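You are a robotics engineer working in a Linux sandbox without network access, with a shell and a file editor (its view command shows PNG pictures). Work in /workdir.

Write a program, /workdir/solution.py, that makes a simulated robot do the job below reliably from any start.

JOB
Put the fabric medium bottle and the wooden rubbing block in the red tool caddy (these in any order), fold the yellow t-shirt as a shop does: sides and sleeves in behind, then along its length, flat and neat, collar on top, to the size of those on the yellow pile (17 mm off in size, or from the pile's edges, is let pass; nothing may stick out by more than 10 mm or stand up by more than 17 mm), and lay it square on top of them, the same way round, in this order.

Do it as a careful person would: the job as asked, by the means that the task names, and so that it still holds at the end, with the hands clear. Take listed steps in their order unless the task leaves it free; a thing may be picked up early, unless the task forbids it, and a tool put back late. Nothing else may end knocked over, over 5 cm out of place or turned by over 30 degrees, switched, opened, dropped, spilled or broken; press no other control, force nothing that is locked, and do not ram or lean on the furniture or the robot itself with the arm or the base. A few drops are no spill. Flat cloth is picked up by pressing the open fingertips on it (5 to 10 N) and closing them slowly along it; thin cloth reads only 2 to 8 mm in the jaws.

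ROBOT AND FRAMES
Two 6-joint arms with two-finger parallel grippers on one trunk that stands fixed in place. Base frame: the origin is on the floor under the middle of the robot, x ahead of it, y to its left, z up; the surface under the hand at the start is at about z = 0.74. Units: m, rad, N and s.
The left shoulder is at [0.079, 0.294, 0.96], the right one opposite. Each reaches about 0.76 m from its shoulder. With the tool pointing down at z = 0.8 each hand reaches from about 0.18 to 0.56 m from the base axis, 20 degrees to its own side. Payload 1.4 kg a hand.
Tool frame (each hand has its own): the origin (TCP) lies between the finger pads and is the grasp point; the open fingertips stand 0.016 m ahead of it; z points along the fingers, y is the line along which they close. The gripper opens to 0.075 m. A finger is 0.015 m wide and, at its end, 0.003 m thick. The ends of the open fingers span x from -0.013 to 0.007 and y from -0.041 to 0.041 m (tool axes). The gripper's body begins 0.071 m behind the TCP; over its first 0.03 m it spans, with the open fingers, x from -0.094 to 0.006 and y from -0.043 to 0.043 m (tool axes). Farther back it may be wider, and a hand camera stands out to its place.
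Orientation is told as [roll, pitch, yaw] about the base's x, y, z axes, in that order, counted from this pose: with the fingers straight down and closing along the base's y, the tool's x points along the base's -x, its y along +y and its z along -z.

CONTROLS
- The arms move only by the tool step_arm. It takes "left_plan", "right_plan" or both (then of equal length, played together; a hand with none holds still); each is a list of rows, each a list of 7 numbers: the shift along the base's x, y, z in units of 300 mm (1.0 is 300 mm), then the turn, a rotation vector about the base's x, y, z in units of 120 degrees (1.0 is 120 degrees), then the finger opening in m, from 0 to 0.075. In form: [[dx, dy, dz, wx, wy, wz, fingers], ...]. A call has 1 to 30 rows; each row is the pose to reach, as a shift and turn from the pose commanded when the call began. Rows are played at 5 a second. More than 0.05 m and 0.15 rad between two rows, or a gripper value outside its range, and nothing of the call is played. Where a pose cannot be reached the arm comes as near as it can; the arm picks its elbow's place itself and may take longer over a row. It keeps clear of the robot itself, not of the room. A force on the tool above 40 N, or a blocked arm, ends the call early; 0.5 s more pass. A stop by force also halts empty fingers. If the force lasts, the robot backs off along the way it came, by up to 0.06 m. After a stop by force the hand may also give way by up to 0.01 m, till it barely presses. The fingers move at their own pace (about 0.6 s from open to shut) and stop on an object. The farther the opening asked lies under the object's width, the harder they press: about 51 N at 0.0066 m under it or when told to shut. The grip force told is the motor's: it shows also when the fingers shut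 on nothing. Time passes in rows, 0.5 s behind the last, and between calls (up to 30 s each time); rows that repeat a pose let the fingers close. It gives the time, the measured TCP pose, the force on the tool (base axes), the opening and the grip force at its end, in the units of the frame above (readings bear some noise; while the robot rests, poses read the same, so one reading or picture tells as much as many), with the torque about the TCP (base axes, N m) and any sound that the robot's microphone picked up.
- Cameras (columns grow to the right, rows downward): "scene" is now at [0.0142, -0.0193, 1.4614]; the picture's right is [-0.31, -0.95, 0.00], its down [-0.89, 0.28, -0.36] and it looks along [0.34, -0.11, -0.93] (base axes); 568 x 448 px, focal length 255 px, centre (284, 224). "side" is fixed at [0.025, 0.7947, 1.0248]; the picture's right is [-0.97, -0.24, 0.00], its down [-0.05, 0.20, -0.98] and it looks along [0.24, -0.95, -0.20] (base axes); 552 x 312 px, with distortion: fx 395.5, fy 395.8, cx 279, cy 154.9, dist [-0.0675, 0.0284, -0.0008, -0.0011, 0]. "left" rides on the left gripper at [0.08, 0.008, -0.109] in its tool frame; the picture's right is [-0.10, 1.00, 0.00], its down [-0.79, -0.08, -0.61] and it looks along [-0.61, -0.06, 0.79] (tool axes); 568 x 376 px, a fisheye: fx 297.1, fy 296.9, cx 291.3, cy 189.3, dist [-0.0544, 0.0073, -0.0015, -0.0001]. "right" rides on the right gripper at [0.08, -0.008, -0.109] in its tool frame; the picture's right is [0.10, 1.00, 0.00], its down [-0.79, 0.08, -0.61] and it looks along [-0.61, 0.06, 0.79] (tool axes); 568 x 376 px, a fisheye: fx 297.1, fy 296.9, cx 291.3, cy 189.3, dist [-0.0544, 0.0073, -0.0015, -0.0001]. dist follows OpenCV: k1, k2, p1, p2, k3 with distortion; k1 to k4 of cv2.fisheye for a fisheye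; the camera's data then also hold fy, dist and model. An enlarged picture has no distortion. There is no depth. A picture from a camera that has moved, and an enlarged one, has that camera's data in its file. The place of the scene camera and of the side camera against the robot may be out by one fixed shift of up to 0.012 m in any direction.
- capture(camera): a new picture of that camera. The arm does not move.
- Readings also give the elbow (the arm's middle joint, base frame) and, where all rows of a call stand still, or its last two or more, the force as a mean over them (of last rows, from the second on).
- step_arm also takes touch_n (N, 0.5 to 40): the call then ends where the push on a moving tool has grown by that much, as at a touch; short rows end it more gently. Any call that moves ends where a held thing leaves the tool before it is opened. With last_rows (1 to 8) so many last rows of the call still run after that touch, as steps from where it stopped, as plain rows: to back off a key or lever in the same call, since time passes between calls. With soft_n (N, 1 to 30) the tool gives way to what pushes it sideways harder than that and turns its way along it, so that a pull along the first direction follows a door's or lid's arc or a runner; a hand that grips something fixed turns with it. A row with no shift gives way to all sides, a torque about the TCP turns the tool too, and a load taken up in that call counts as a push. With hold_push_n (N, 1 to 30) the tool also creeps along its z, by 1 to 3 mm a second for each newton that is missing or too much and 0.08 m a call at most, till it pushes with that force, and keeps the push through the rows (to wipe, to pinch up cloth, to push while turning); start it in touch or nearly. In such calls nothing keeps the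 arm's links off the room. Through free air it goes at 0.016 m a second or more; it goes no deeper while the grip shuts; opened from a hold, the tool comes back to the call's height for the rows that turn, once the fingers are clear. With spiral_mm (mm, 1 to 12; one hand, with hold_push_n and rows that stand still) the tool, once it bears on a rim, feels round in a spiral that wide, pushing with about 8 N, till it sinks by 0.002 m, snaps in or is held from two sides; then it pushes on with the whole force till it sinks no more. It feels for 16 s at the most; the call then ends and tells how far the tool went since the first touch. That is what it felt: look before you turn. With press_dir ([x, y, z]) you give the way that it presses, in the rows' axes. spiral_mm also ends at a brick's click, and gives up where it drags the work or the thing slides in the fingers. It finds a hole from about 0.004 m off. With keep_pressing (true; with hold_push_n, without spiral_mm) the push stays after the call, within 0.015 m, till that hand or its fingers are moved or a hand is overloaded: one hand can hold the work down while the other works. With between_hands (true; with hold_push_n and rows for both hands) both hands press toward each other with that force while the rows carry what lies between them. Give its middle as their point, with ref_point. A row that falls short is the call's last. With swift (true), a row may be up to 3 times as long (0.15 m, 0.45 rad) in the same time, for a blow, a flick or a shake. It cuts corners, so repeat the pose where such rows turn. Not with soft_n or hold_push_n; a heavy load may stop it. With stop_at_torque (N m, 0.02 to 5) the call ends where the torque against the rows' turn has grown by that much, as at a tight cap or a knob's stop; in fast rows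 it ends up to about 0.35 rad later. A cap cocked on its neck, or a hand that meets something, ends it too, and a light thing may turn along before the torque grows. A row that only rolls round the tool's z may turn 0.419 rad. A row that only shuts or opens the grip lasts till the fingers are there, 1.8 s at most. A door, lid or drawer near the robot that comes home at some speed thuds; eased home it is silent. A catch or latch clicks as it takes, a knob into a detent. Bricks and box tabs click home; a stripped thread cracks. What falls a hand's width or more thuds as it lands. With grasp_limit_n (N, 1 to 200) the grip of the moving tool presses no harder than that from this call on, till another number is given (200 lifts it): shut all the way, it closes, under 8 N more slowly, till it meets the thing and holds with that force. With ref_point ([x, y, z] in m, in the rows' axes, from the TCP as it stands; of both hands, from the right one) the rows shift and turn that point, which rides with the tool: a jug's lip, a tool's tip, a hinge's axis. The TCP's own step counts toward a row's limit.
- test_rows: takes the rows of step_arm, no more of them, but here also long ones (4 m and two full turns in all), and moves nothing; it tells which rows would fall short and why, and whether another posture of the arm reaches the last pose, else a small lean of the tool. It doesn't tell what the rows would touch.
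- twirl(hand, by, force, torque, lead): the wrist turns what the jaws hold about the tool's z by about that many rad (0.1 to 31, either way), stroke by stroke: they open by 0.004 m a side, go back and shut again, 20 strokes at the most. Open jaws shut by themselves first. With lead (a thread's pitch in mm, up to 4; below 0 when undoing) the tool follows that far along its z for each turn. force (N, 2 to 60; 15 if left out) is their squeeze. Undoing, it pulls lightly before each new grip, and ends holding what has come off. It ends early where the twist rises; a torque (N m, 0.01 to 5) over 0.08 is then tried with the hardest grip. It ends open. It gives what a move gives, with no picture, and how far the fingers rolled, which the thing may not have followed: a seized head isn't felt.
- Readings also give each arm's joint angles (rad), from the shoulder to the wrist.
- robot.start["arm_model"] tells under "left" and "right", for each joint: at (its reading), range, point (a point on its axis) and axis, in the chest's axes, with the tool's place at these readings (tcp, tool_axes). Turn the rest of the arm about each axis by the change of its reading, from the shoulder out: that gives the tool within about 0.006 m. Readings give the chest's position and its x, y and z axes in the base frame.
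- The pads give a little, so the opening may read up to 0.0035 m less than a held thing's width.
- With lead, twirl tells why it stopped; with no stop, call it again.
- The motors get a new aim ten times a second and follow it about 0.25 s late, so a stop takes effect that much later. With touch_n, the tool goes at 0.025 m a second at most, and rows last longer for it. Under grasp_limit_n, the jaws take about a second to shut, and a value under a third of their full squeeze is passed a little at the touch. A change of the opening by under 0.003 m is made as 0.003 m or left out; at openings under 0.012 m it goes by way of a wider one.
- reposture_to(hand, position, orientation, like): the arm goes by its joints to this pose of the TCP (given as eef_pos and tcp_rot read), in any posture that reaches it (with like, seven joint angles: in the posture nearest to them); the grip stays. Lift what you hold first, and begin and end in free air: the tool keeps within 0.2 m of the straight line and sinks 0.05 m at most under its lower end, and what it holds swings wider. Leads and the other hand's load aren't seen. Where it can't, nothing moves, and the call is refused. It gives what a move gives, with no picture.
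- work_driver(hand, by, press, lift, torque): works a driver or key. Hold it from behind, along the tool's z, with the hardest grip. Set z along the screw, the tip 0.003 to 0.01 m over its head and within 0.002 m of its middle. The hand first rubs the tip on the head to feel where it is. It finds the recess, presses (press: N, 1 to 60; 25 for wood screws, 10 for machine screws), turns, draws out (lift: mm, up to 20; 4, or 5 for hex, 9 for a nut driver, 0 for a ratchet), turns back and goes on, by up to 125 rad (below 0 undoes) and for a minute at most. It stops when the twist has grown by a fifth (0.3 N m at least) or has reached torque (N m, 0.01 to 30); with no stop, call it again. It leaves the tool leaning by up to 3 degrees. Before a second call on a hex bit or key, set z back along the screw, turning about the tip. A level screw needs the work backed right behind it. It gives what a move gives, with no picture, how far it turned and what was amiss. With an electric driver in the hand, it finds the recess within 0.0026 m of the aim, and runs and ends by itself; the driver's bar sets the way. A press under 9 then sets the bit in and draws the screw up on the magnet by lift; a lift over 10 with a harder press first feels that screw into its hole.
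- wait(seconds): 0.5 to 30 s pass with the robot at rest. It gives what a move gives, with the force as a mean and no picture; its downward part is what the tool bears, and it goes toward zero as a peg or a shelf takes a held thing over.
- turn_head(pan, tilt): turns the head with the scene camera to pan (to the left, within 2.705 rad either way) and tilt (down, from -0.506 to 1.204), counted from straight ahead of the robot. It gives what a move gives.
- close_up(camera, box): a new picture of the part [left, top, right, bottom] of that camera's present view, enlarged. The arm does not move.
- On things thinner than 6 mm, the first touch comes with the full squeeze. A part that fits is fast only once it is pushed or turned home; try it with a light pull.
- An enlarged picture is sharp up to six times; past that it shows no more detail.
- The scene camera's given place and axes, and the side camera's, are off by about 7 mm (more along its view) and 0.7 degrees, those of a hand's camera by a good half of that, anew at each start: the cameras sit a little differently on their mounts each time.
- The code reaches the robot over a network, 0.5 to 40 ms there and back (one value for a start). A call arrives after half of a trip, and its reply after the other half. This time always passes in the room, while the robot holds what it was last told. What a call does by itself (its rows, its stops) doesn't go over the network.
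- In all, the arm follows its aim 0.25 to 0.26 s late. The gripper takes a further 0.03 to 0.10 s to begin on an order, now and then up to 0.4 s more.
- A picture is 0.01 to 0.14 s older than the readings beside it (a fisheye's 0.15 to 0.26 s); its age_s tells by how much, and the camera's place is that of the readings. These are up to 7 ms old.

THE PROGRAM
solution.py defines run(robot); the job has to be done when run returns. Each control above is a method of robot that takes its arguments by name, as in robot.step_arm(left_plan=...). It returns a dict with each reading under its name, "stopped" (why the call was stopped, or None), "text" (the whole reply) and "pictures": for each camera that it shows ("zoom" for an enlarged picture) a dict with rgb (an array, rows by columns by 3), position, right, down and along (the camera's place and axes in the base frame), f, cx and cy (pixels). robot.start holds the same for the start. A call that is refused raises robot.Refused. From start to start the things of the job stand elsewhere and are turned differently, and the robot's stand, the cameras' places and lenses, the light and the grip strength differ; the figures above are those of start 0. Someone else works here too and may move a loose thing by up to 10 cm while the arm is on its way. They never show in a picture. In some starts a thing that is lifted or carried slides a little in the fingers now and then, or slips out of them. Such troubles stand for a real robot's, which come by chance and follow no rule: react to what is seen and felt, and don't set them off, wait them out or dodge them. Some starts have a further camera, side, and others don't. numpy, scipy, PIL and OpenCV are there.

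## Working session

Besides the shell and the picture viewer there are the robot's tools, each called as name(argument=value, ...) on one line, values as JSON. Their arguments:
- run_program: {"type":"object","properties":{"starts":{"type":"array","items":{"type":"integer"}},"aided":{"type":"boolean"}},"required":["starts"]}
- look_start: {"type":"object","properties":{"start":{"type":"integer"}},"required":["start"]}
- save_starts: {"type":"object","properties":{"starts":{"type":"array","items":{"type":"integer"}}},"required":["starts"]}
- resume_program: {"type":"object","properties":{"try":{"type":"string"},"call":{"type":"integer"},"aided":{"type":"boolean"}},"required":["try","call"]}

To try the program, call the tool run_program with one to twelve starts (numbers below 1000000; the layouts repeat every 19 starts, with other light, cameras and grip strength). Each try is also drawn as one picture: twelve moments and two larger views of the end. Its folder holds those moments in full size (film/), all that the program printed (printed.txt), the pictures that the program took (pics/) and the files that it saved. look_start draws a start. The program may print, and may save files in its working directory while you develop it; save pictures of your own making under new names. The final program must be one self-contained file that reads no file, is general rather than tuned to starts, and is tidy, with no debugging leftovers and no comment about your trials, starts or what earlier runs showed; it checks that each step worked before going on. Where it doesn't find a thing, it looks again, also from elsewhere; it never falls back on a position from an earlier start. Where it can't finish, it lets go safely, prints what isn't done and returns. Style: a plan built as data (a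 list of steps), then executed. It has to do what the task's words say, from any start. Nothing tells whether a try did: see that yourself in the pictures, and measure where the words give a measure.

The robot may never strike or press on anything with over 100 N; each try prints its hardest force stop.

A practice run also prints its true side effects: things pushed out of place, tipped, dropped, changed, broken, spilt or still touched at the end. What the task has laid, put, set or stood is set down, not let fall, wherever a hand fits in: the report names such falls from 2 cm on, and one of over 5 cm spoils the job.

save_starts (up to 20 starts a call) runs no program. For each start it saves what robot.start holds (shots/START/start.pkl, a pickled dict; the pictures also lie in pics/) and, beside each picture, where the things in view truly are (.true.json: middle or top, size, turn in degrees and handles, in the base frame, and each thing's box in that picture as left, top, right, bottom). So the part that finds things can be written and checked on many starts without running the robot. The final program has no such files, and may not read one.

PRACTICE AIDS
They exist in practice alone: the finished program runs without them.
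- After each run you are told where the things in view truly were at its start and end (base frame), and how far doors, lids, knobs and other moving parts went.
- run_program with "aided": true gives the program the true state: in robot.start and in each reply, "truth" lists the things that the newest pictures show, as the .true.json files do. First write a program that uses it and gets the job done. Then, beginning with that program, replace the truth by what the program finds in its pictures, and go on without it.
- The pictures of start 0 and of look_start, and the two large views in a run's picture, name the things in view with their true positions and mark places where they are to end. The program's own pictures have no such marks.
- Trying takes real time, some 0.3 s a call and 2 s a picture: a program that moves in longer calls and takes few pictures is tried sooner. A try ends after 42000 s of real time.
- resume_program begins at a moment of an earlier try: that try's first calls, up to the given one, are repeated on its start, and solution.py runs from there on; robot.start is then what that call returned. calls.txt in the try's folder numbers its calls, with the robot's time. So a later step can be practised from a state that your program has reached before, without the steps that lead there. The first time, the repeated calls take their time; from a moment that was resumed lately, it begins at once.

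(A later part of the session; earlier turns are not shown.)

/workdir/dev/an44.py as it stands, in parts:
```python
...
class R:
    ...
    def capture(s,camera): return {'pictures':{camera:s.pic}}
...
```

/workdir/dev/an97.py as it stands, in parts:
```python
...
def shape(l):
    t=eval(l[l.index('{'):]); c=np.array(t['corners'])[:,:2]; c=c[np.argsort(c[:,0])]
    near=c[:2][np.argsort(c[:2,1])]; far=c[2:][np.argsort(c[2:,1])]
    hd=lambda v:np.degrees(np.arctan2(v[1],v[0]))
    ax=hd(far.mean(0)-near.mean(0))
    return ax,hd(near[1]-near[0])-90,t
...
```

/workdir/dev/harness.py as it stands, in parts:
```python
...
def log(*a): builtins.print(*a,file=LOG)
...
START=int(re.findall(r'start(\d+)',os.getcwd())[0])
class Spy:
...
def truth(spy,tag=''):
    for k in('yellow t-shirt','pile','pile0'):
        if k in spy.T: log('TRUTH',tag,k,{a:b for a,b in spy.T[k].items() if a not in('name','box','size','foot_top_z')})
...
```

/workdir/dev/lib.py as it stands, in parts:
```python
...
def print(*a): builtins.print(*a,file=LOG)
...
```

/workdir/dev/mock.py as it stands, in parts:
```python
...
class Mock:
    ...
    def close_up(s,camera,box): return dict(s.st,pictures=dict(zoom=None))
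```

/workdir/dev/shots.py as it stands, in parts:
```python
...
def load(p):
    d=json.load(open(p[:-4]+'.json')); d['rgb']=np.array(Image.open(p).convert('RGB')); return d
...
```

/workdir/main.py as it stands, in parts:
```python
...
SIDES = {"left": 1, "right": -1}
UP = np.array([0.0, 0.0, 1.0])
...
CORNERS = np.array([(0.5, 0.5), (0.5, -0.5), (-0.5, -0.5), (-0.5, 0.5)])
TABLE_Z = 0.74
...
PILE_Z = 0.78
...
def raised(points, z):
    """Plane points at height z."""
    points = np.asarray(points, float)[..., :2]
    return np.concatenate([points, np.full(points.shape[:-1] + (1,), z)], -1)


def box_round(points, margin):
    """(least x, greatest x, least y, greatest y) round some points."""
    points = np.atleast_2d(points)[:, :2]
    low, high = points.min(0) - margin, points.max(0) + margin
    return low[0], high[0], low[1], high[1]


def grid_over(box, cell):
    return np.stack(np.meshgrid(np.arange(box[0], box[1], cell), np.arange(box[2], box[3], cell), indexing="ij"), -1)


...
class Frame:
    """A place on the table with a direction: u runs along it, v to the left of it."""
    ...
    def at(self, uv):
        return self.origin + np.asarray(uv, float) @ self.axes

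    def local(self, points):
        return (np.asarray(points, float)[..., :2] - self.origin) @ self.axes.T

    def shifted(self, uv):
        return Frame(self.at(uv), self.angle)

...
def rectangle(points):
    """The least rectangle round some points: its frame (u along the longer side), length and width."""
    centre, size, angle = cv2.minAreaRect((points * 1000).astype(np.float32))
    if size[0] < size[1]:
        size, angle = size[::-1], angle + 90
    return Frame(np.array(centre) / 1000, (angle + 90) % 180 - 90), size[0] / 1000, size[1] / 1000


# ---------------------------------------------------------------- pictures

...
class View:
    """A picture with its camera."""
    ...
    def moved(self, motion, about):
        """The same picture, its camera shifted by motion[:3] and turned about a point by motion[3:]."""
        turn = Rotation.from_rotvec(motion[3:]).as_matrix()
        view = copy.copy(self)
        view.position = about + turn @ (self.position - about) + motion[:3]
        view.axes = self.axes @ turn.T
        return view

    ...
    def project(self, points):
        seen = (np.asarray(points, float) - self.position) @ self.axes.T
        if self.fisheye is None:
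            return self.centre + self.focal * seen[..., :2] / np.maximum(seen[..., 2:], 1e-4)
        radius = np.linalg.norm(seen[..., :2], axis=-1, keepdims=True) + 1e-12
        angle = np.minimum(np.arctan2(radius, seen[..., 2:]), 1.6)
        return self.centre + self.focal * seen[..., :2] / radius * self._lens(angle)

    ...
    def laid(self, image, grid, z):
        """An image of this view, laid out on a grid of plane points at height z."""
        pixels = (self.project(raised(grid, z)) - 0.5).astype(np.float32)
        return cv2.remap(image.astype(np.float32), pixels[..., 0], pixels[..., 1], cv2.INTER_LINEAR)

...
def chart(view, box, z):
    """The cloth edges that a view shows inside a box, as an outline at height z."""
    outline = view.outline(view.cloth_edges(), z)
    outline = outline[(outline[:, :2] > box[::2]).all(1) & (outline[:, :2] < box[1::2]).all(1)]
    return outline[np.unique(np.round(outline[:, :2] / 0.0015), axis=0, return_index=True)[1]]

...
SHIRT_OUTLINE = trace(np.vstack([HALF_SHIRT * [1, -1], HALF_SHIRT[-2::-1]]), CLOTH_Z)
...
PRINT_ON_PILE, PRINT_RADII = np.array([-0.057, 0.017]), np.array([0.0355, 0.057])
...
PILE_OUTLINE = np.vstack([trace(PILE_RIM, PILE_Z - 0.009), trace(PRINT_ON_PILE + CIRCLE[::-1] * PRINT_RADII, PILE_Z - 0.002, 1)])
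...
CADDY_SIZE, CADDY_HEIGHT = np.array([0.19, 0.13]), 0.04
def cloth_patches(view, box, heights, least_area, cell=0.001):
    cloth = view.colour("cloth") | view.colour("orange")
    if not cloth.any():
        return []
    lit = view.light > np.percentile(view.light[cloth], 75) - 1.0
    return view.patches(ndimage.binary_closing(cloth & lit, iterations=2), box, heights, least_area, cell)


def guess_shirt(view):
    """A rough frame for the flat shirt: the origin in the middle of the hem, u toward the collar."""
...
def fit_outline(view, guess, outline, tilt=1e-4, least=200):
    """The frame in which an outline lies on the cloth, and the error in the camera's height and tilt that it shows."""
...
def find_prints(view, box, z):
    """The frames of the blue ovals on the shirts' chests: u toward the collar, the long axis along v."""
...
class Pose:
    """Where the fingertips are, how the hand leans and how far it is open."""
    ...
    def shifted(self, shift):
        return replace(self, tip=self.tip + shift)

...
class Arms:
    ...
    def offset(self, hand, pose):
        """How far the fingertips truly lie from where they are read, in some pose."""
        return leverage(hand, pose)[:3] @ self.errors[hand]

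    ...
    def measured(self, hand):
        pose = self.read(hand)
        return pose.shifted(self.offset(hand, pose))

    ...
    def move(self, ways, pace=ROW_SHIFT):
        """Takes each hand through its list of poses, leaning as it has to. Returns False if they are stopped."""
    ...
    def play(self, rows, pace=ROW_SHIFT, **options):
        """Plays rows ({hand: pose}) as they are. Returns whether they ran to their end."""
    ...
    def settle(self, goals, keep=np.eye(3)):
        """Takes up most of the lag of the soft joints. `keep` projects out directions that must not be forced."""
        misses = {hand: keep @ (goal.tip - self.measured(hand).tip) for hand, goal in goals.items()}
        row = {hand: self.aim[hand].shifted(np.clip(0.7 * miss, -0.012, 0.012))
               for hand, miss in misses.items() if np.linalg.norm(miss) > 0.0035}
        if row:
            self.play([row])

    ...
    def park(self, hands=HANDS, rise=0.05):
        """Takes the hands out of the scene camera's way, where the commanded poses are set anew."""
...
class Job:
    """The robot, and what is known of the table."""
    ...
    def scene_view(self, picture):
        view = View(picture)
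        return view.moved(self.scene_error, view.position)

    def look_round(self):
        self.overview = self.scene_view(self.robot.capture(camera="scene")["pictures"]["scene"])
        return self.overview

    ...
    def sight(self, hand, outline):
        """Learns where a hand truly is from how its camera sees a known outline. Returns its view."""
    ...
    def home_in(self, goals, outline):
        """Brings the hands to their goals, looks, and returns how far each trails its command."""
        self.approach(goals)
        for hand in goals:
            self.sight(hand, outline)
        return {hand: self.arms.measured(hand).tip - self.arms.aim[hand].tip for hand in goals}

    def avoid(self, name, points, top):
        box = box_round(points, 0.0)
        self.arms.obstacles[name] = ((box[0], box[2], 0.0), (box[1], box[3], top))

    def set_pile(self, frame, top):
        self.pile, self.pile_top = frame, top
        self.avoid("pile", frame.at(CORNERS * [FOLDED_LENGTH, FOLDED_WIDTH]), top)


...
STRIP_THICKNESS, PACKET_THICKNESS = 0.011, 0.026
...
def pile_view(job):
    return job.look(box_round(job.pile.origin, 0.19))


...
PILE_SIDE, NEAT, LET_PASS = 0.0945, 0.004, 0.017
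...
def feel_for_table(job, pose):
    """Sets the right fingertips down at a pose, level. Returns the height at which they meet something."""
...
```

```bash
cd /workdir/runs; for d in 03[6-9]_* 04[0-2]_*; do o=$(grep -h OVERHANG $d/log.txt 2>/dev/null | python3 -c "
import sys,re
L=[[float(x)*1000 for x in re.findall(r'(-?\d\.\d+(?:e-\d+)?)',l)] for l in sys.stdin]
print(' > '.join('%3.0f %3.0f'%tuple(l) for l in L if len(l)==2) if len(L)>1 else '')"); [ -n "$o" ] && echo "$d $o"; done; grep -h -E "^PAT" ../dev/src_03[6-9]/f_fold.py ../dev/src_04[0-2]/f_fold.py | sort | uniq -c; grep -E "pat_side|feel_for|OVERH" 042_start32/log.txt | cut -c1-150 | head -40
```

```text
042_start32  -1  26 >   1  19 >   7  13
042_start34  -2  14 >  -2   7 >  -2   7
042_start37  11   7 >   8   9 >   2   8
042_start60  10   4 >   2   3
042_start66  20  -8 >   5   7 >   5   7
042_start78  -2  14 >  -2  10 >  -2   7
      1 PAT = [(0.036, -0.002), (0.014, -0.001), (-0.003, 0.005)]
      1 PAT_PLACES = (0.075, 0.04, 0.0)
OVERHANG {1: np.float64(-0.0009675185985858897), -1: np.float64(0.02578710989174003)}
#263 t=273.8 rt=4767 move<feel_for_table n=11 R p=[ 0.4269 -0.2211  0.8609] e=[ 1 -1  1] lean=[-1 14 -1] F=[-7.3, -1.5, -1.1] w=0.0 g=36.2
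#264 t=275.7 rt=4774 feel_for_table<pat_side n=7 R p=[ 0.4225 -0.2217  0.7622] e=[-3 -2  2] lean=[-2 12  2] F=[-0.6, -0.1, 2.8] w=0.0 g=36.2
#265 t=276.9 rt=4777 touch_down<feel_for_table n=3 R p=[ 0.4247 -0.2207  0.7571] e=[-1 -1  6] lean=[-2 13  3] F=[-0.1, 0.6, 3.6] w=0.0 g=35.7
#266 t=278.0 rt=4780 touch_down<feel_for_table n=3 R p=[ 0.4248 -0.2206  0.7533] e=[-1 -1  6] lean=[-2 13  3] F=[-0.5, 0.2, 1.9] w=0.0 g=36.2
#267 t=279.1 rt=4784 touch_down<feel_for_table n=3 R p=[ 0.4245 -0.2207  0.7485] e=[-1 -1  6] lean=[-2 13  3] F=[0.4, 2.2, 2.3] w=0.0 g=36.0
#268 t=280.2 rt=4793 touch_down<feel_for_table n=3 R p=[ 0.4246 -0.2211  0.7439] e=[-1 -1  6] lean=[-2 13  3] F=[-0.8, -0.8, 2.9] w=0.0 g=35.8
#269 t=281.4 rt=4804 touch_down<feel_for_table n=3 R p=[ 0.4246 -0.2208  0.7401] e=[-1 -1  6] lean=[-2 13  3] F=[-1.3, -0.2, 2.8] w=0.0 g=36.2
#270 t=282.5 rt=4808 touch_down<feel_for_table n=3 R p=[ 0.4244 -0.2209  0.7389] e=[-2 -1  6] lean=[-2 13  3] F=[-5.0, -0.3, 10.7] w=0.0 g=36.1
#271 t=283.6 rt=4822 pat_side<square_sides n=3 R p=[ 0.4282 -0.2184  0.7767] e=[2 1 0] lean=[-1 14  1] F=[0.4, -1.0, -3.5] w=0.0 g=36.0
#272 t=285.1 rt=4849 pat_side<square_sides n=5 R p=[ 0.4297 -0.1719  0.7874] e=[2 1 3] lean=[-1 14  0] F=[-6.1, -2.3, 1.1] w=0.0 g=36.3
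#273 t=285.9 rt=4869 settle<pat_side n=1 R p=[ 0.4266 -0.173   0.7861] e=[1 1 4] lean=[-1 13  0] F=[1.6, -0.6, 2.2] w=0.0 g=35.6
#274 t=287.0 rt=4905 pat_side<square_sides n=3 R p=[ 0.4224 -0.2206  0.7847] e=[-3 -1  0] lean=[-3 12 -1] F=[7.0, 2.2, -1.5] w=0.0 g=36.3
#275 t=287.9 rt=4918 pat_side<square_sides n=2 R p=[ 0.3862 -0.2208  0.7781] e=[-5 -2  1] lean=[-2 12 -1] F=[5.4, 0.1, -1.3] w=0.0 g=36.1
#276 t=288.6 rt=4921 settle<pat_side n=1 R p=[ 0.3918 -0.218   0.7786] e=[-2 -1  2] lean=[-2 13  0] F=[-4.9, -2.6, 1.7] w=0.0 g=36.3
#277 t=290.1 rt=4952 pat_side<square_sides n=5 R p=[ 0.3947 -0.1727  0.7841] e=[ 2 -1  3] lean=[-1 14  0] F=[-4.6, -3.8, 1.3] w=0.0 g=36.3
#278 t=291.3 rt=4984 pat_side<square_sides n=3 R p=[ 0.389  -0.2204  0.7823] e=[-2 -2  1] lean=[-3 12 -1] F=[6.1, 2.1, -1.9] w=0.0 g=36.0
#279 t=292.4 rt=4989 pat_side<square_sides n=3 R p=[ 0.3479 -0.2186  0.7784] e=[-3 -1  1] lean=[-1 12  0] F=[5.2, 0.7, -1.1] w=0.0 g=36.2
#280 t=293.1 rt=4991 settle<pat_side n=1 R p=[ 0.3504 -0.217   0.7786] e=[-3 -1  3] lean=[-2 12  0] F=[-4.1, -2.3, 1.5] w=0.0 g=35.9
#281 t=294.6 rt=5021 pat_side<square_sides n=5 R p=[ 0.3537 -0.1698  0.7838] e=[1 1 3] lean=[-1 13  0] F=[-4.4, -3.3, 0.6] w=0.0 g=35.7
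#282 t=295.8 rt=5057 pat_side<square_sides n=3 R p=[ 0.3478 -0.2185  0.7831] e=[-3 -1  2] lean=[-3 12 -1] F=[4.7, 2.8, -1.8] w=0.0 g=35.9
#285 t=299.7 rt=5067 park<pat_side reposture_to {'hand': 'right', 'position': [0.403078636632756, -0.42208026010142496, 1.2925621531829343], 'orientat
OVERHANG {1: np.float64(0.000997800276014732), -1: np.float64(0.018723941999299318)}
#292 t=303.9 rt=5087 move<feel_for_table n=11 R p=[ 0.4288 -0.214   0.8606] e=[ 3 -1  1] lean=[-1 14  0] F=[-5.9, -1.2, -0.1] w=0.0 g=43.1
#293 t=305.9 rt=5093 feel_for_table<pat_side n=7 R p=[ 0.4243 -0.2143  0.7611] e=[-2 -1  1] lean=[-2 12  2] F=[-0.2, 1.1, 2.6] w=0.0 g=43.1
#294 t=307.1 rt=5096 touch_down<feel_for_table n=3 R p=[ 0.4255 -0.2137  0.7573] e=[-1 -1  6] lean=[-2 13  3] F=[0.1, 1.3, 2.9] w=0.0 g=43.1
#295 t=308.2 rt=5099 touch_down<feel_for_table n=3 R p=[ 0.4258 -0.2135  0.7528] e=[ 0 -1  6] lean=[-2 13  3] F=[-0.7, 0.5, 4.0] w=0.0 g=43.4
#296 t=309.3 rt=5107 touch_down<feel_for_table n=3 R p=[ 0.4253 -0.2138  0.7479] e=[-1 -1  6] lean=[-2 13  3] F=[-1.3, 0.3, 3.4] w=0.0 g=42.9
#297 t=310.4 rt=5117 touch_down<feel_for_table n=3 R p=[ 0.4256 -0.2139  0.7439] e=[-1 -1  6] lean=[-2 13  3] F=[-0.7, 0.5, 3.5] w=0.0 g=43.1
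#298 t=311.5 rt=5126 touch_down<feel_for_table n=3 R p=[ 0.4254 -0.2137  0.7396] e=[-1 -1  6] lean=[-2 13  3] F=[-4.0, -0.5, 4.9] w=0.0 g=43.0
#299 t=312.7 rt=5129 touch_down<feel_for_table n=3 R p=[ 0.4253 -0.2139  0.7393] e=[-1 -1  6] lean=[-2 13  3] F=[-1.9, -0.4, 8.2] w=0.0 g=43.1
#300 t=313.8 rt=5147 pat_side<square_sides n=3 R p=[ 0.4287 -0.211   0.7775] e=[3 2 0] lean=[-2 14  1] F=[-0.1, 0.3, -2.8] w=0.0 g=43.1
#301 t=315.3 rt=5175 pat_side<square_sides n=5 R p=[ 0.4295 -0.167   0.7876] e=[2 1 4] lean=[-1 13  1] F=[-5.5, -3.2, 1.4] w=0.0 g=43.5
#302 t=316.0 rt=5198 settle<pat_side n=1 R p=[ 0.4281 -0.1679  0.7866] e=[2 1 5] lean=[-1 13  0] F=[-0.3, -0.3, 2.8] w=0.0 g=43.0
#303 t=317.2 rt=5230 pat_side<square_sides n=3 R p=[ 0.4235 -0.2146  0.7857] e=[-3 -2  2] lean=[-3 12 -1] F=[6.0, 1.0, -1.7] w=0.0 g=43.0
#304 t=318.1 rt=5233 pat_side<square_sides n=2 R p=[ 0.387  -0.2145  0.7788] e=[-4 -3  2] lean=[-1 12 -1] F=[5.0, -0.5, -3.4] w=0.0 g=43.6
#305 t=318.8 rt=5235 settle<pat_side n=1 R p=[ 0.3916 -0.2114  0.7792] e=[-2 -2  3] lean=[-2 12  0] F=[-5.0, -2.1, 2.8] w=0.0 g=43.6
#306 t=320.3 rt=5264 pat_side<square_sides n=5 R p=[ 0.3951 -0.1667  0.785 ] e=[2 0 4] lean=[-1 14  0] F=[-4.7, -3.1, 1.2] w=0.0 g=43.3
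#307 t=321.5 rt=5295 pat_side<square_sides n=3 R p=[ 0.3878 -0.2136  0.7838] e=[-3 -2  3] lean=[-3 12 -1] F=[5.0, 1.3, -1.1] w=0.0 g=43.3
#308 t=322.6 rt=5298 pat_side<square_sides n=3 R p=[ 0.3472 -0.2126  0.7796] e=[-4 -2  2] lean=[-1 12  0] F=[4.2, 0.8, -2.3] w=0.0 g=42.9
```

```bash
cd /workdir/dev; sed -n 135,215p ../src/e_job.py; cat > xp0.py <<'E'
from shots import *
from main import *
from builtins import print
import pickle
run,s=sys.argv[1:3]
d=f'/workdir/runs/{run}_start{s}'; P=sorted(f for f in glob.glob(d+'/pics/*.png') if '/000_' not in f and 'side' not in f)
num=lambda p:int(os.path.basename(p)[:3]); kind=lambda p:os.path.basename(p)[4:-4]
v0=View(load(P[0])); g=guess_shirt(v0); err=fit_outline(View(load(P[1])),g,SHIRT_OUTLINE,tilt=.02)[1]
V=lambda p:(lambda v:v.moved(err,v.position))(View(load(p)))
last=max(i for i,p in enumerate(P) if kind(p) in('left','right')); a=max(i for i in range(last) if kind(P[i])=='zoom')
va=V(P[a]); ov=min(find_prints(va,(.2,.5,-.3,.05),PILE_Z),key=lambda o:o.origin[0]); pile=fit_outline(va,ov.shifted(-PRINT_ON_PILE),PILE_OUTLINE)[0]
print(err,pile); pickle.dump((err,pile.origin,pile.angle),open(f'/workdir/dev/xp_{s}.pkl','wb'))
E
python3 xp0.py 044 139
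```

```text
# ---------------------------------------------------------------- the caddy

@dataclass(frozen=True)
class Thing:
    """Something to be put away. `place` and `set_yaws` are in the caddy's frame."""
    name: str
    find: object
    size: tuple
    height: float
    grip_height: float
    opening: float
    place: tuple
    set_yaws: tuple


BOTTLE = Thing("bottle", find_bottle, (0.04, 0.04), 0.1, 0.046, 0.075, (-0.05, 0.018), (-10, -30, 10))
BLOCK = Thing("block", find_block, (0.07, 0.042), 0.034, 0.026, 0.064, (0.032, -0.003), (12, 24, 36))
CARRY_HEIGHT, CADDY_FLOOR = 0.072, 0.004
CADDY_VIEWPOINT = (-0.05, -0.15)


def in_caddy(job, frame):
    return job.caddy.outside(CADDY_SIZE, frame.origin) < -0.015


def look_for(job, thing):
    """Looks for a thing and the caddy, first where they are kept, then all over the table."""
    middle = job.shirt.at(SHIRT_MIDDLE)
    for box in ((job.table_edge - 0.01, middle[0] + 0.17, middle[1] + 0.08, middle[1] + 0.52),
                (job.table_edge - 0.01, middle[0] + 0.35, middle[1] - 0.3, middle[1] + 0.6)):
        view = job.look(box)
        job.caddy = find_caddy(view, box) or job.caddy
        job.things = {other: other.find(view, box) for other in (BOTTLE, BLOCK)}
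        if job.things[thing] and job.caddy:
            job.avoid("caddy", job.caddy.at(CORNERS * CADDY_SIZE), TABLE_Z + CADDY_HEIGHT)
            return job.things[thing]
    return None


def finger_room(job, thing, grip):
    """The least gap from the open fingers, set round `grip`, to the caddy's walls, the robot and the other thing."""
    fingers = grip.at([(0, side * (thing.opening / 2 + 0.003)) for side in (1, -1)])
    others = [frame.outside(other.size, fingers) for other, frame in job.things.items() if frame and other is not thing]
    return np.min([abs(job.caddy.outside(CADDY_SIZE, fingers)), fingers[:, 0] - PLATFORM[1][0] - 0.01, *others])


def roomiest(job, thing, grip):
    """The grip, shifted sideways so that a finger beside a neighbour goes down the middle of the gap."""
    play = (thing.opening - thing.size[1]) / 2
    return grip.shifted((0, max(np.linspace(-0.005, 0.005, 11), key=lambda aside: min(
        finger_room(job, thing, grip.shifted((0, aside))), play - abs(aside)))))


def hold_pose(thing, point, floor, lean):
    return Pose(raised(point, TABLE_Z + floor + thing.grip_height) + attitude(lean) @ TCP_TO_TIP, lean, thing.opening)


def grips(job, thing, frame):
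    """The left hand's poses for taking a thing and for setting it in the caddy, with one pitch for both; or None."""
    azimuth, floor = heading(frame.origin - SHOULDERS["left"][:2]), CADDY_FLOOR * in_caddy(job, frame)
    if thing is BOTTLE:
        yaws = sorted(0.7 * azimuth + np.array(sorted(range(-80, 81, 10), key=abs)),
                      key=lambda yaw: -min(finger_room(job, thing, Frame(frame.origin, yaw)), 0.025))
    else:
        yaws = [(frame.angle - azimuth + 70) % 180 + azimuth - 70]
    for roll, yaw, pitch, set_yaw in itertools.product((0, -10, 10, -20, 20), yaws, sorted(range(-36, 40, 2), key=abs), thing.set_yaws):
        poses = (hold_pose(thing, roomiest(job, thing, Frame(frame.origin, yaw)).origin, floor, (yaw, pitch, roll)),
                 hold_pose(thing, job.caddy.at(thing.place), CADDY_FLOOR, (job.caddy.angle + set_yaw, pitch, 0)))
        if all(job.arms.allows("left", pose.tip, pose.lean)[0] for pose in poses):
            return poses
    return None


def left_hand_view(job):
    return job.sight("left", job.shirt.place(SHIRT_OUTLINE))


def hover_over(job, thing, frame):
    """Brings the left hand close over a thing, following it with its camera. Returns the grips for it, or None."""
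    arms, top = job.arms, TABLE_Z + thing.height
[ 0.         -0.         -0.0050327   0.00358485  0.01418504 -0.        ] Frame(origin=array([ 0.35301557, -0.09322097]), angle=np.float64(-0.8817462479262834))
```

```bash
cd /workdir/dev; cat > xp.py <<'E'
"""experiments on a laid shirt"""
import sys; sys.path.insert(0,'/workdir/dev')
from harness import *
from main import *
from builtins import print
import cv2
from PIL import Image
SHOTS=[]
def setup(robot,hands=('right',),x0=.243,yc=-.14):
    spy=Spy(robot); job=M.Job(spy); spy.job=job; arms=job.arms
    err,o,a=pickle.load(open(f'/workdir/dev/xp_{START}.pkl','rb')); job.scene_error=err; job.table_edge=x0-.045
    job.look_round(); job.set_pile(Frame(o,a),PILE_Z+PACKET_THICKNESS)
    job.caddy=Frame(np.array([x0+.155,yc+.385]),0.); job.avoid('caddy',job.caddy.at(CORNERS*CADDY_SIZE),.78)
    job.avoid('bottle',job.caddy.at(CORNERS*.04+(-.05,.018)),.844)
    view=pile_view(job); pts=cloth_patches(view,box_round(o,.19),[.79],.02)[0]
    inside=cKDTree(pts[::7]); out=[]
    for z,inner in((.788,False),(.806,True)):
        e=chart(view,box_round(pts,.02),z); c=inside.query_ball_point(e[:,:2],.01,return_length=True); out.append(e[(c>0)&((c>36)==inner)])
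    job.top_edges=np.vstack(out)
    for hand in hands:
        s=SIDES[hand]
        job.home_in({hand:Pose(raised(job.pile.at((0.03,s*.07)),.875),np.array([0,13,0]),.045)},job.top_edges); job.sight(hand,job.top_edges)
        log('errors',hand,arms.offset(hand,arms.aim[hand])); arms.park([hand])
    return job
def flat(job,view,rgb,tag,z=.795,c=.0007):
    grid=job.pile.at(grid_over((-.147,.147,-.14,.14),c)); im=np.dstack([view.laid(rgb[...,k],grid,z) for k in range(3)]).astype(np.uint8)
    cv2.rectangle(im,(int((.14-.0945)/c),int((.147-.1145)/c)),(int((.14+.0945)/c),int((.147+.1145)/c)),(255,255,255),1)
    im=np.ascontiguousarray(im[::-1,::-1]); cv2.putText(im,tag,(4,16),0,.5,(255,255,255),1); return im
def keep(im):
    SHOTS.append(im); L=SHOTS+[im*0]*(-len(SHOTS)%4)
    Image.fromarray(np.vstack([np.hstack(L[k:k+4]) for k in range(0,len(L),4)])).save('xp.png')
def snap(job,tag,measure=True):
    box=box_round(job.pile.origin,.17); corners=[(x,y,z) for x in box[:2] for y in box[2:] for z in(.74,.84)]
    px=np.clip(job.overview.project(corners),0,job.overview.light.shape[::-1]).astype(int)
    pic=job.robot.close_up(camera='scene',box=[*px.min(0).tolist(),*px.max(0).tolist()])['pictures']['zoom']; view=job.scene_view(pic)
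    keep(flat(job,view,np.asarray(pic['rgb']),tag))
    if not measure: return
    u,v=job.pile.local(cloth_patches(view,box,[.79],.02)[0]).T*1000; T=job.robot.T; t=T.get('yellow t-shirt')
    s=f'{tag}: u {u.min():.0f} {u.max():.0f} v {v.min():.0f} {v.max():.0f}'
    if t: s+=f" top {t['top_z']} mid {t['centre']} neck {t['neck'][:2]} hem {[c[:2] for c in t['own_corners'][:2]]} pile {T.get('pile',{}).get('centre')}"
    print(s); log(s)
def sidepic(job,tag):
    spy=job.robot
    if 'sv' not in spy.__dict__: spy.sv=View(spy.capture(camera='side')['pictures']['side'])
    x,y=job.pile.origin; px=spy.sv.project(np.array([(x-.16,y+.1,.73),(x+.16,y+.1,.73),(x-.16,y-.1,.88),(x+.16,y-.1,.88)]))
    rgb=np.asarray(spy.close_up(camera='side',box=[*px.min(0).astype(int).tolist(),*px.max(0).astype(int).tolist()])['pictures']['zoom']['rgb'])
    s=400/rgb.shape[1]; rgb=cv2.resize(rgb,None,fx=s,fy=s,interpolation=cv2.INTER_AREA)[:420,:400]; im=np.zeros_like(SHOTS[0]); im[:rgb.shape[0],:rgb.shape[1]]=rgb; cv2.putText(im,tag,(4,410),0,.5,(255,255,255),1); keep(im)
def pat(job,side,depth,places,tag,top=None,height=.005,peek=True):
    arms=job.arms
    pose=lambda along,gap,z:Pose(raised(job.pile.at((along,side*(PILE_SIDE+gap))),z),np.array([job.pile.angle,13,0]),0.0)
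    if top is None: top=PILE_Z+np.clip(feel_for_table(job,pose(places[0],.036,TABLE_Z+.01))-TABLE_Z,-.008,.008)
    else: arms.move({'right':[pose(places[0],.036,.86),pose(places[0],.036,.8)]})
    for along in places:
        way=[pose(along,.036,top-.002),pose(along,.014,top-.001),pose(along,0,top+height),pose(along,-depth,top+height)]
        arms.play([{'right':way[0]}],pace=.02); arms.settle({'right':way[0]})
        lag=(arms.measured('right').tip-arms.aim['right'].tip)*UP
        arms.play([{'right':p.shifted(-lag)} for p in way[1:]],pace=.01); arms.settle({'right':way[-1]})
        if peek and along==places[0]: snap(job,tag+' in',False)
        arms.play([{'right':pose(along,.036,top+height).shifted(-lag)}],pace=.02)
    arms.park(['right'],rise=.08); snap(job,tag); return top
E
cat > ../solution.py <<'E'
import sys; sys.path.insert(0,'/workdir/dev')
from xp import *
def run(robot):
    job=setup(robot); snap(job,'start'); sidepic(job,'start')
    top=pat(job,-1,.018,(.06,.03),'R18')
    pat(job,-1,.028,(.06,.03),'R28',top)
    top=pat(job,1,.022,(.075,.04),'L22')
    pat(job,1,.032,(.075,.04),'L32',top)
    sidepic(job,'end')
E
cd /tmp && mkdir -p t_start139 && cd t_start139 && python3 -c "
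import sys; sys.path.insert(0,'/workdir'); import solution"
```

```text
(no output)
```

resume_program(try="044_start139", call=247, aided=true)

```text
start 139: the program ran to its end; ended at 366 s after 84 calls; force stops 0; side effects: tee pile was pushed out of place; picture: runs/047_start139/film.png
truly, at the start (base frame, m): fabric medium bottle middle [0.325, 0.129, 0.79], turned -53.0 degrees; tool caddy top [0.398, 0.245, 0.744], turned -90.0 degrees; wooden rubbing block middle [0.465, 0.129, 0.757], turned -59.0 degrees; yellow t-shirt middle [0.474, -0.14, 0.742], its own corners (two of the hem, then the upper outer ends) [[0.243, 0.027, 0.742], [0.243, -0.306, 0.742], [0.589, -0.392, 0.743], [0.589, 0.112, 0.743]], the middle of its top edge [0.677, -0.14, 0.742], 100% lying open; red tool caddy middle [0.398, 0.245, 0.76], turned -90.0 degrees
truly, at the end (base frame, m): fabric medium bottle middle [0.353, 0.263, 0.794], turned -10.0 degrees; tool caddy top [0.398, 0.245, 0.744], turned -90.0 degrees; wooden rubbing block middle [0.44, 0.242, 0.761], turned -80.0 degrees; yellow t-shirt middle [0.338, -0.119, 0.794], its own corners (two of the hem, then the upper outer ends) [[0.449, -0.114, 0.791], [0.416, -0.176, 0.79], [0.39, -0.07, 0.791], [0.364, -0.173, 0.811]], the middle of its top edge [0.448, -0.133, 0.79], 25% lying open; red tool caddy middle [0.398, 0.245, 0.76], turned -90.0 degrees
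start: u -122 107 v -114 92 top 0.816 mid [0.335, -0.103, 0.793] neck [0.447, -0.1] hem [[0.444, -0.079], [0.422, -0.154]] pile [0.357, -0.099, 0.771]
R18: u -122 106 v -100 92 top 0.821 mid [0.336, -0.102, 0.793] neck [0.447, -0.099] hem [[0.444, -0.079], [0.422, -0.149]] pile [0.357, -0.099, 0.771]
R28: u -119 109 v -108 80 top 0.826 mid [0.34, -0.114, 0.794] neck [0.45, -0.11] hem [[0.448, -0.092], [0.425, -0.158]] pile [0.362, -0.113, 0.771]
L22: u -119 110 v -109 80 top 0.826 mid [0.34, -0.115, 0.794] neck [0.45, -0.111] hem [[0.448, -0.092], [0.425, -0.158]] pile [0.362, -0.113, 0.771]
L32: u -125 117 v -120 81 top 0.826 mid [0.338, -0.119, 0.794] neck [0.448, -0.133] hem [[0.449, -0.114], [0.416, -0.176]] pile [0.36, -0.122, 0.771]
```

View /workdir/runs/047_start139/xp.png

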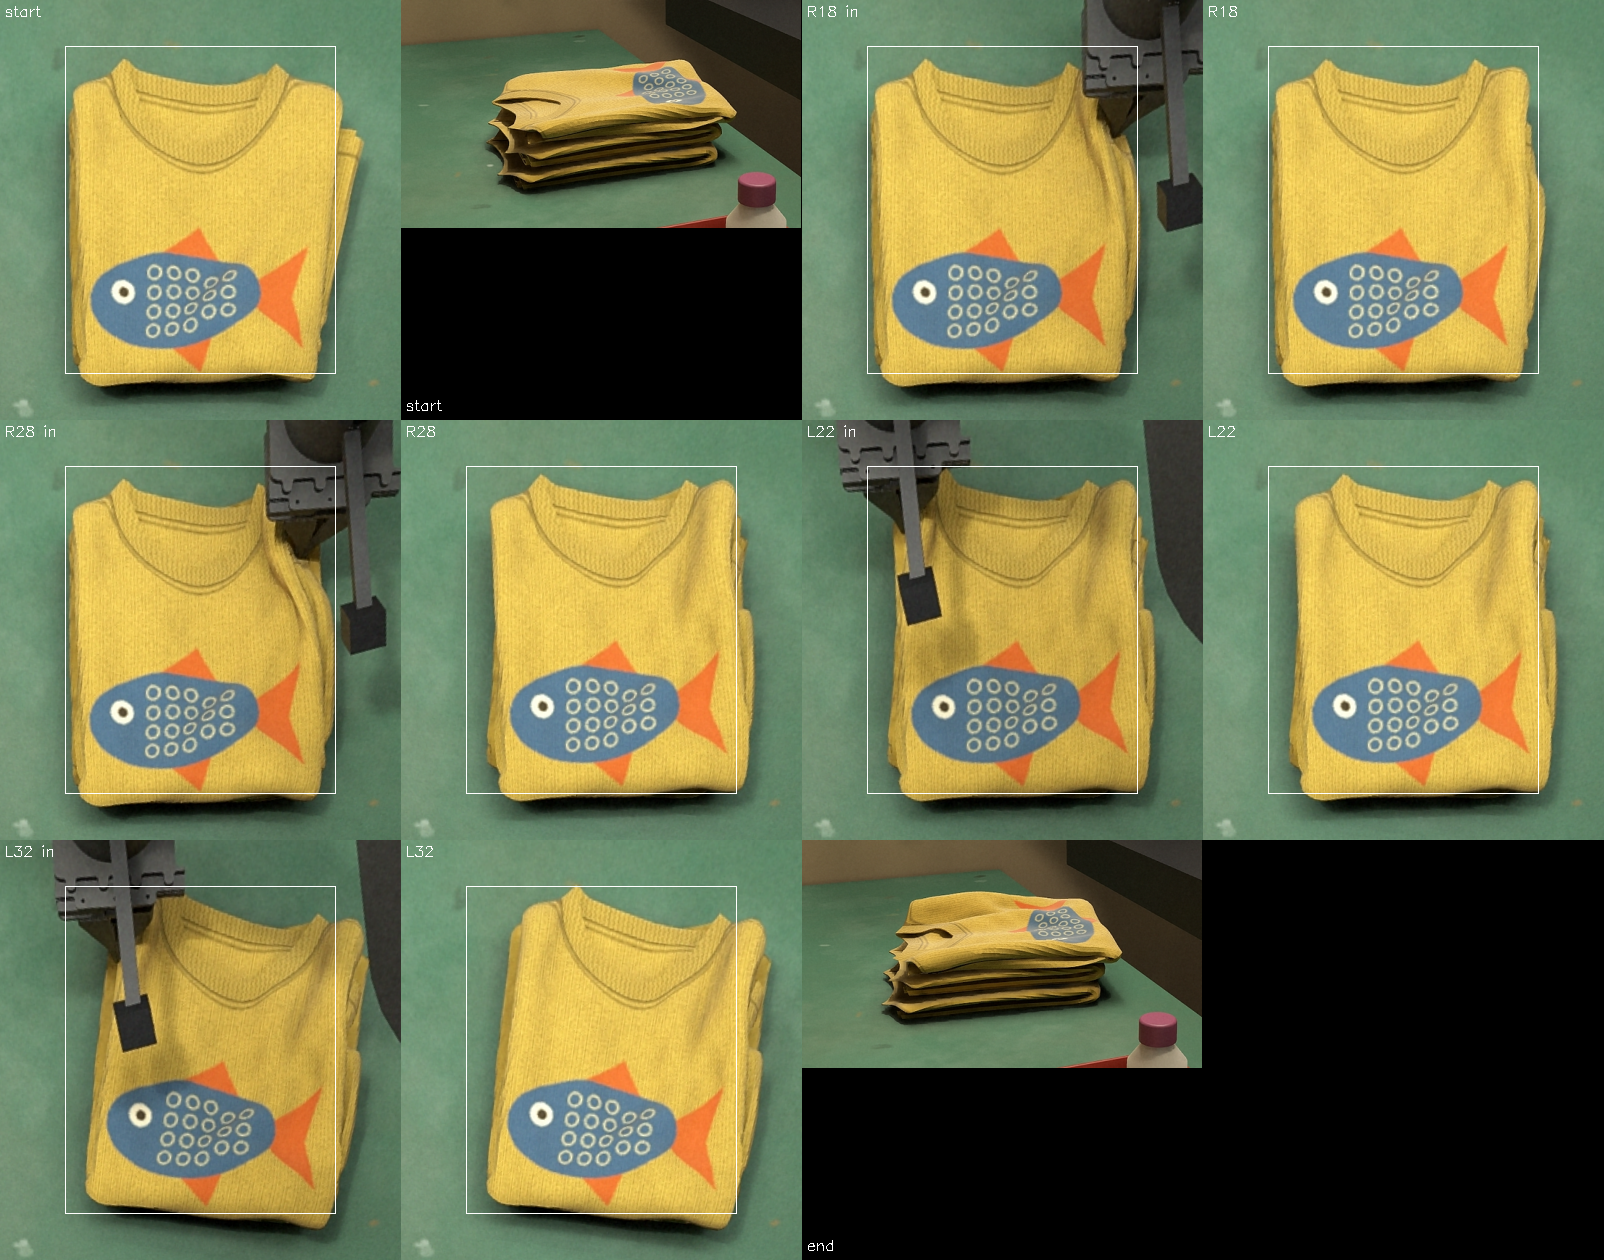

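```bash
cd /workdir; grep -E "errors|pat<|feel|touch_down|settle" runs/047_start139/log.txt | cut -c1-150 | head -60
```

```text
errors right [-0.0065  0.0011  0.0015]
#14 t=274.9 rt=40 move<feel_for_table n=11 R p=[ 0.4095 -0.2282  0.8611] e=[-2 -4  1] lean=[ 0 13 -1] F=[-5.2, -1.3, -1.6] w=0.0 g=35.8
#15 t=275.6 rt=42 settle<feel_for_table n=1 R p=[ 0.4108 -0.2252  0.8604] e=[-1 -3  0] lean=[ 0 13  0] F=[-6.6, -2.1, 0.0] w=0.0 g=35.9
#16 t=277.6 rt=52 feel_for_table n=7 R p=[ 0.4115 -0.2226  0.7614] e=[-1  0  1] lean=[-1 13  1] F=[-1.4, 0.1, 3.1] w=0.0 g=35.9
#17 t=278.7 rt=68 touch_down<feel_for_table n=3 R p=[ 0.4134 -0.2219  0.7571] e=[1 0 6] lean=[-1 13  2] F=[0.6, 1.3, 3.1] w=0.0 g=36.0
#18 t=279.8 rt=90 touch_down<feel_for_table n=3 R p=[ 0.4133 -0.2218  0.7528] e=[1 0 6] lean=[-1 13  2] F=[-1.1, -0.5, 2.4] w=0.0 g=36.3
#19 t=281.0 rt=114 touch_down<feel_for_table n=3 R p=[ 0.4133 -0.2218  0.7487] e=[1 0 6] lean=[-1 13  2] F=[-0.9, 0.6, 3.3] w=0.0 g=36.5
#20 t=282.1 rt=135 touch_down<feel_for_table n=3 R p=[ 0.4129 -0.2217  0.7445] e=[1 0 6] lean=[-1 13  1] F=[-0.8, 0.3, 3.5] w=0.0 g=35.7
#21 t=283.2 rt=156 touch_down<feel_for_table n=3 R p=[ 0.4125 -0.222   0.7438] e=[0 0 6] lean=[-1 13  1] F=[-1.3, 0.0, 10.6] w=0.0 g=35.5
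#23 t=285.1 rt=184 settle n=1 R p=[ 0.408  -0.2241  0.7825] e=[0 3 0] lean=[-1 12  0] F=[5.9, 0.7, -1.5] w=0.0 g=35.8
#25 t=287.8 rt=230 settle n=1 R p=[ 0.4133 -0.1707  0.7903] e=[3 0 4] lean=[ 0 13  0] F=[-1.7, -1.5, 2.1] w=0.0 g=35.9
#49 t=319.2 rt=587 move<feel_for_table n=15 R p=[0.4332 0.0375 0.8621] e=[3 1 2] lean=[ 0 16  0] F=[-7.1, -7.2, -1.0] w=0.0 g=46.4
#50 t=321.2 rt=591 feel_for_table n=7 R p=[0.4283 0.0335 0.7628] e=[-2 -3  3] lean=[-1 13  1] F=[-0.8, 0.1, 3.4] w=0.0 g=45.8
#51 t=322.3 rt=594 touch_down<feel_for_table n=3 R p=[0.4298 0.0352 0.7577] e=[ 0 -1  6] lean=[-1 13  2] F=[0.8, 0.2, 2.5] w=0.0 g=45.8
#52 t=323.4 rt=596 touch_down<feel_for_table n=3 R p=[0.4298 0.0347 0.7523] e=[ 0 -1  6] lean=[-1 13  2] F=[-5.1, -5.3, 2.1] w=0.0 g=46.2
#53 t=324.6 rt=599 touch_down<feel_for_table n=3 R p=[0.4302 0.0351 0.7475] e=[ 0 -1  6] lean=[-1 13  2] F=[-1.9, -1.7, 3.5] w=0.0 g=46.0
#54 t=325.7 rt=601 touch_down<feel_for_table n=3 R p=[0.4301 0.0347 0.747 ] e=[ 0 -1  6] lean=[-1 13  2] F=[-1.7, -0.6, 7.7] w=0.0 g=46.1
#57 t=329.9 rt=638 settle n=1 R p=[ 0.4314 -0.0205  0.7966] e=[ 0 -1  2] lean=[-1 13  0] F=[-7.8, -5.2, 0.5] w=0.0 g=45.8
#61 t=333.5 rt=695 settle n=1 R p=[0.3988 0.0407 0.7886] e=[0 1 2] lean=[ 0 13  1] F=[-7.0, -7.2, 0.9] w=0.0 g=46.5
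#72 t=350.5 rt=831 settle n=1 R p=[ 0.4293 -0.032   0.7896] e=[ 0  0 -3] lean=[-1 13  0] F=[2.1, 2.0, -3.4] w=0.0 g=45.9
#76 t=354.9 rt=919 settle n=1 R p=[0.3976 0.0405 0.7878] e=[0 2 2] lean=[-1 13  1] F=[-6.8, -7.3, -0.9] w=0.0 g=46.7
#78 t=358.0 rt=967 settle n=1 R p=[ 0.3942 -0.0307  0.7898] e=[-1  2 -3] lean=[-1 13  0] F=[0.0, 0.7, -2.5] w=0.0 g=46.4
```

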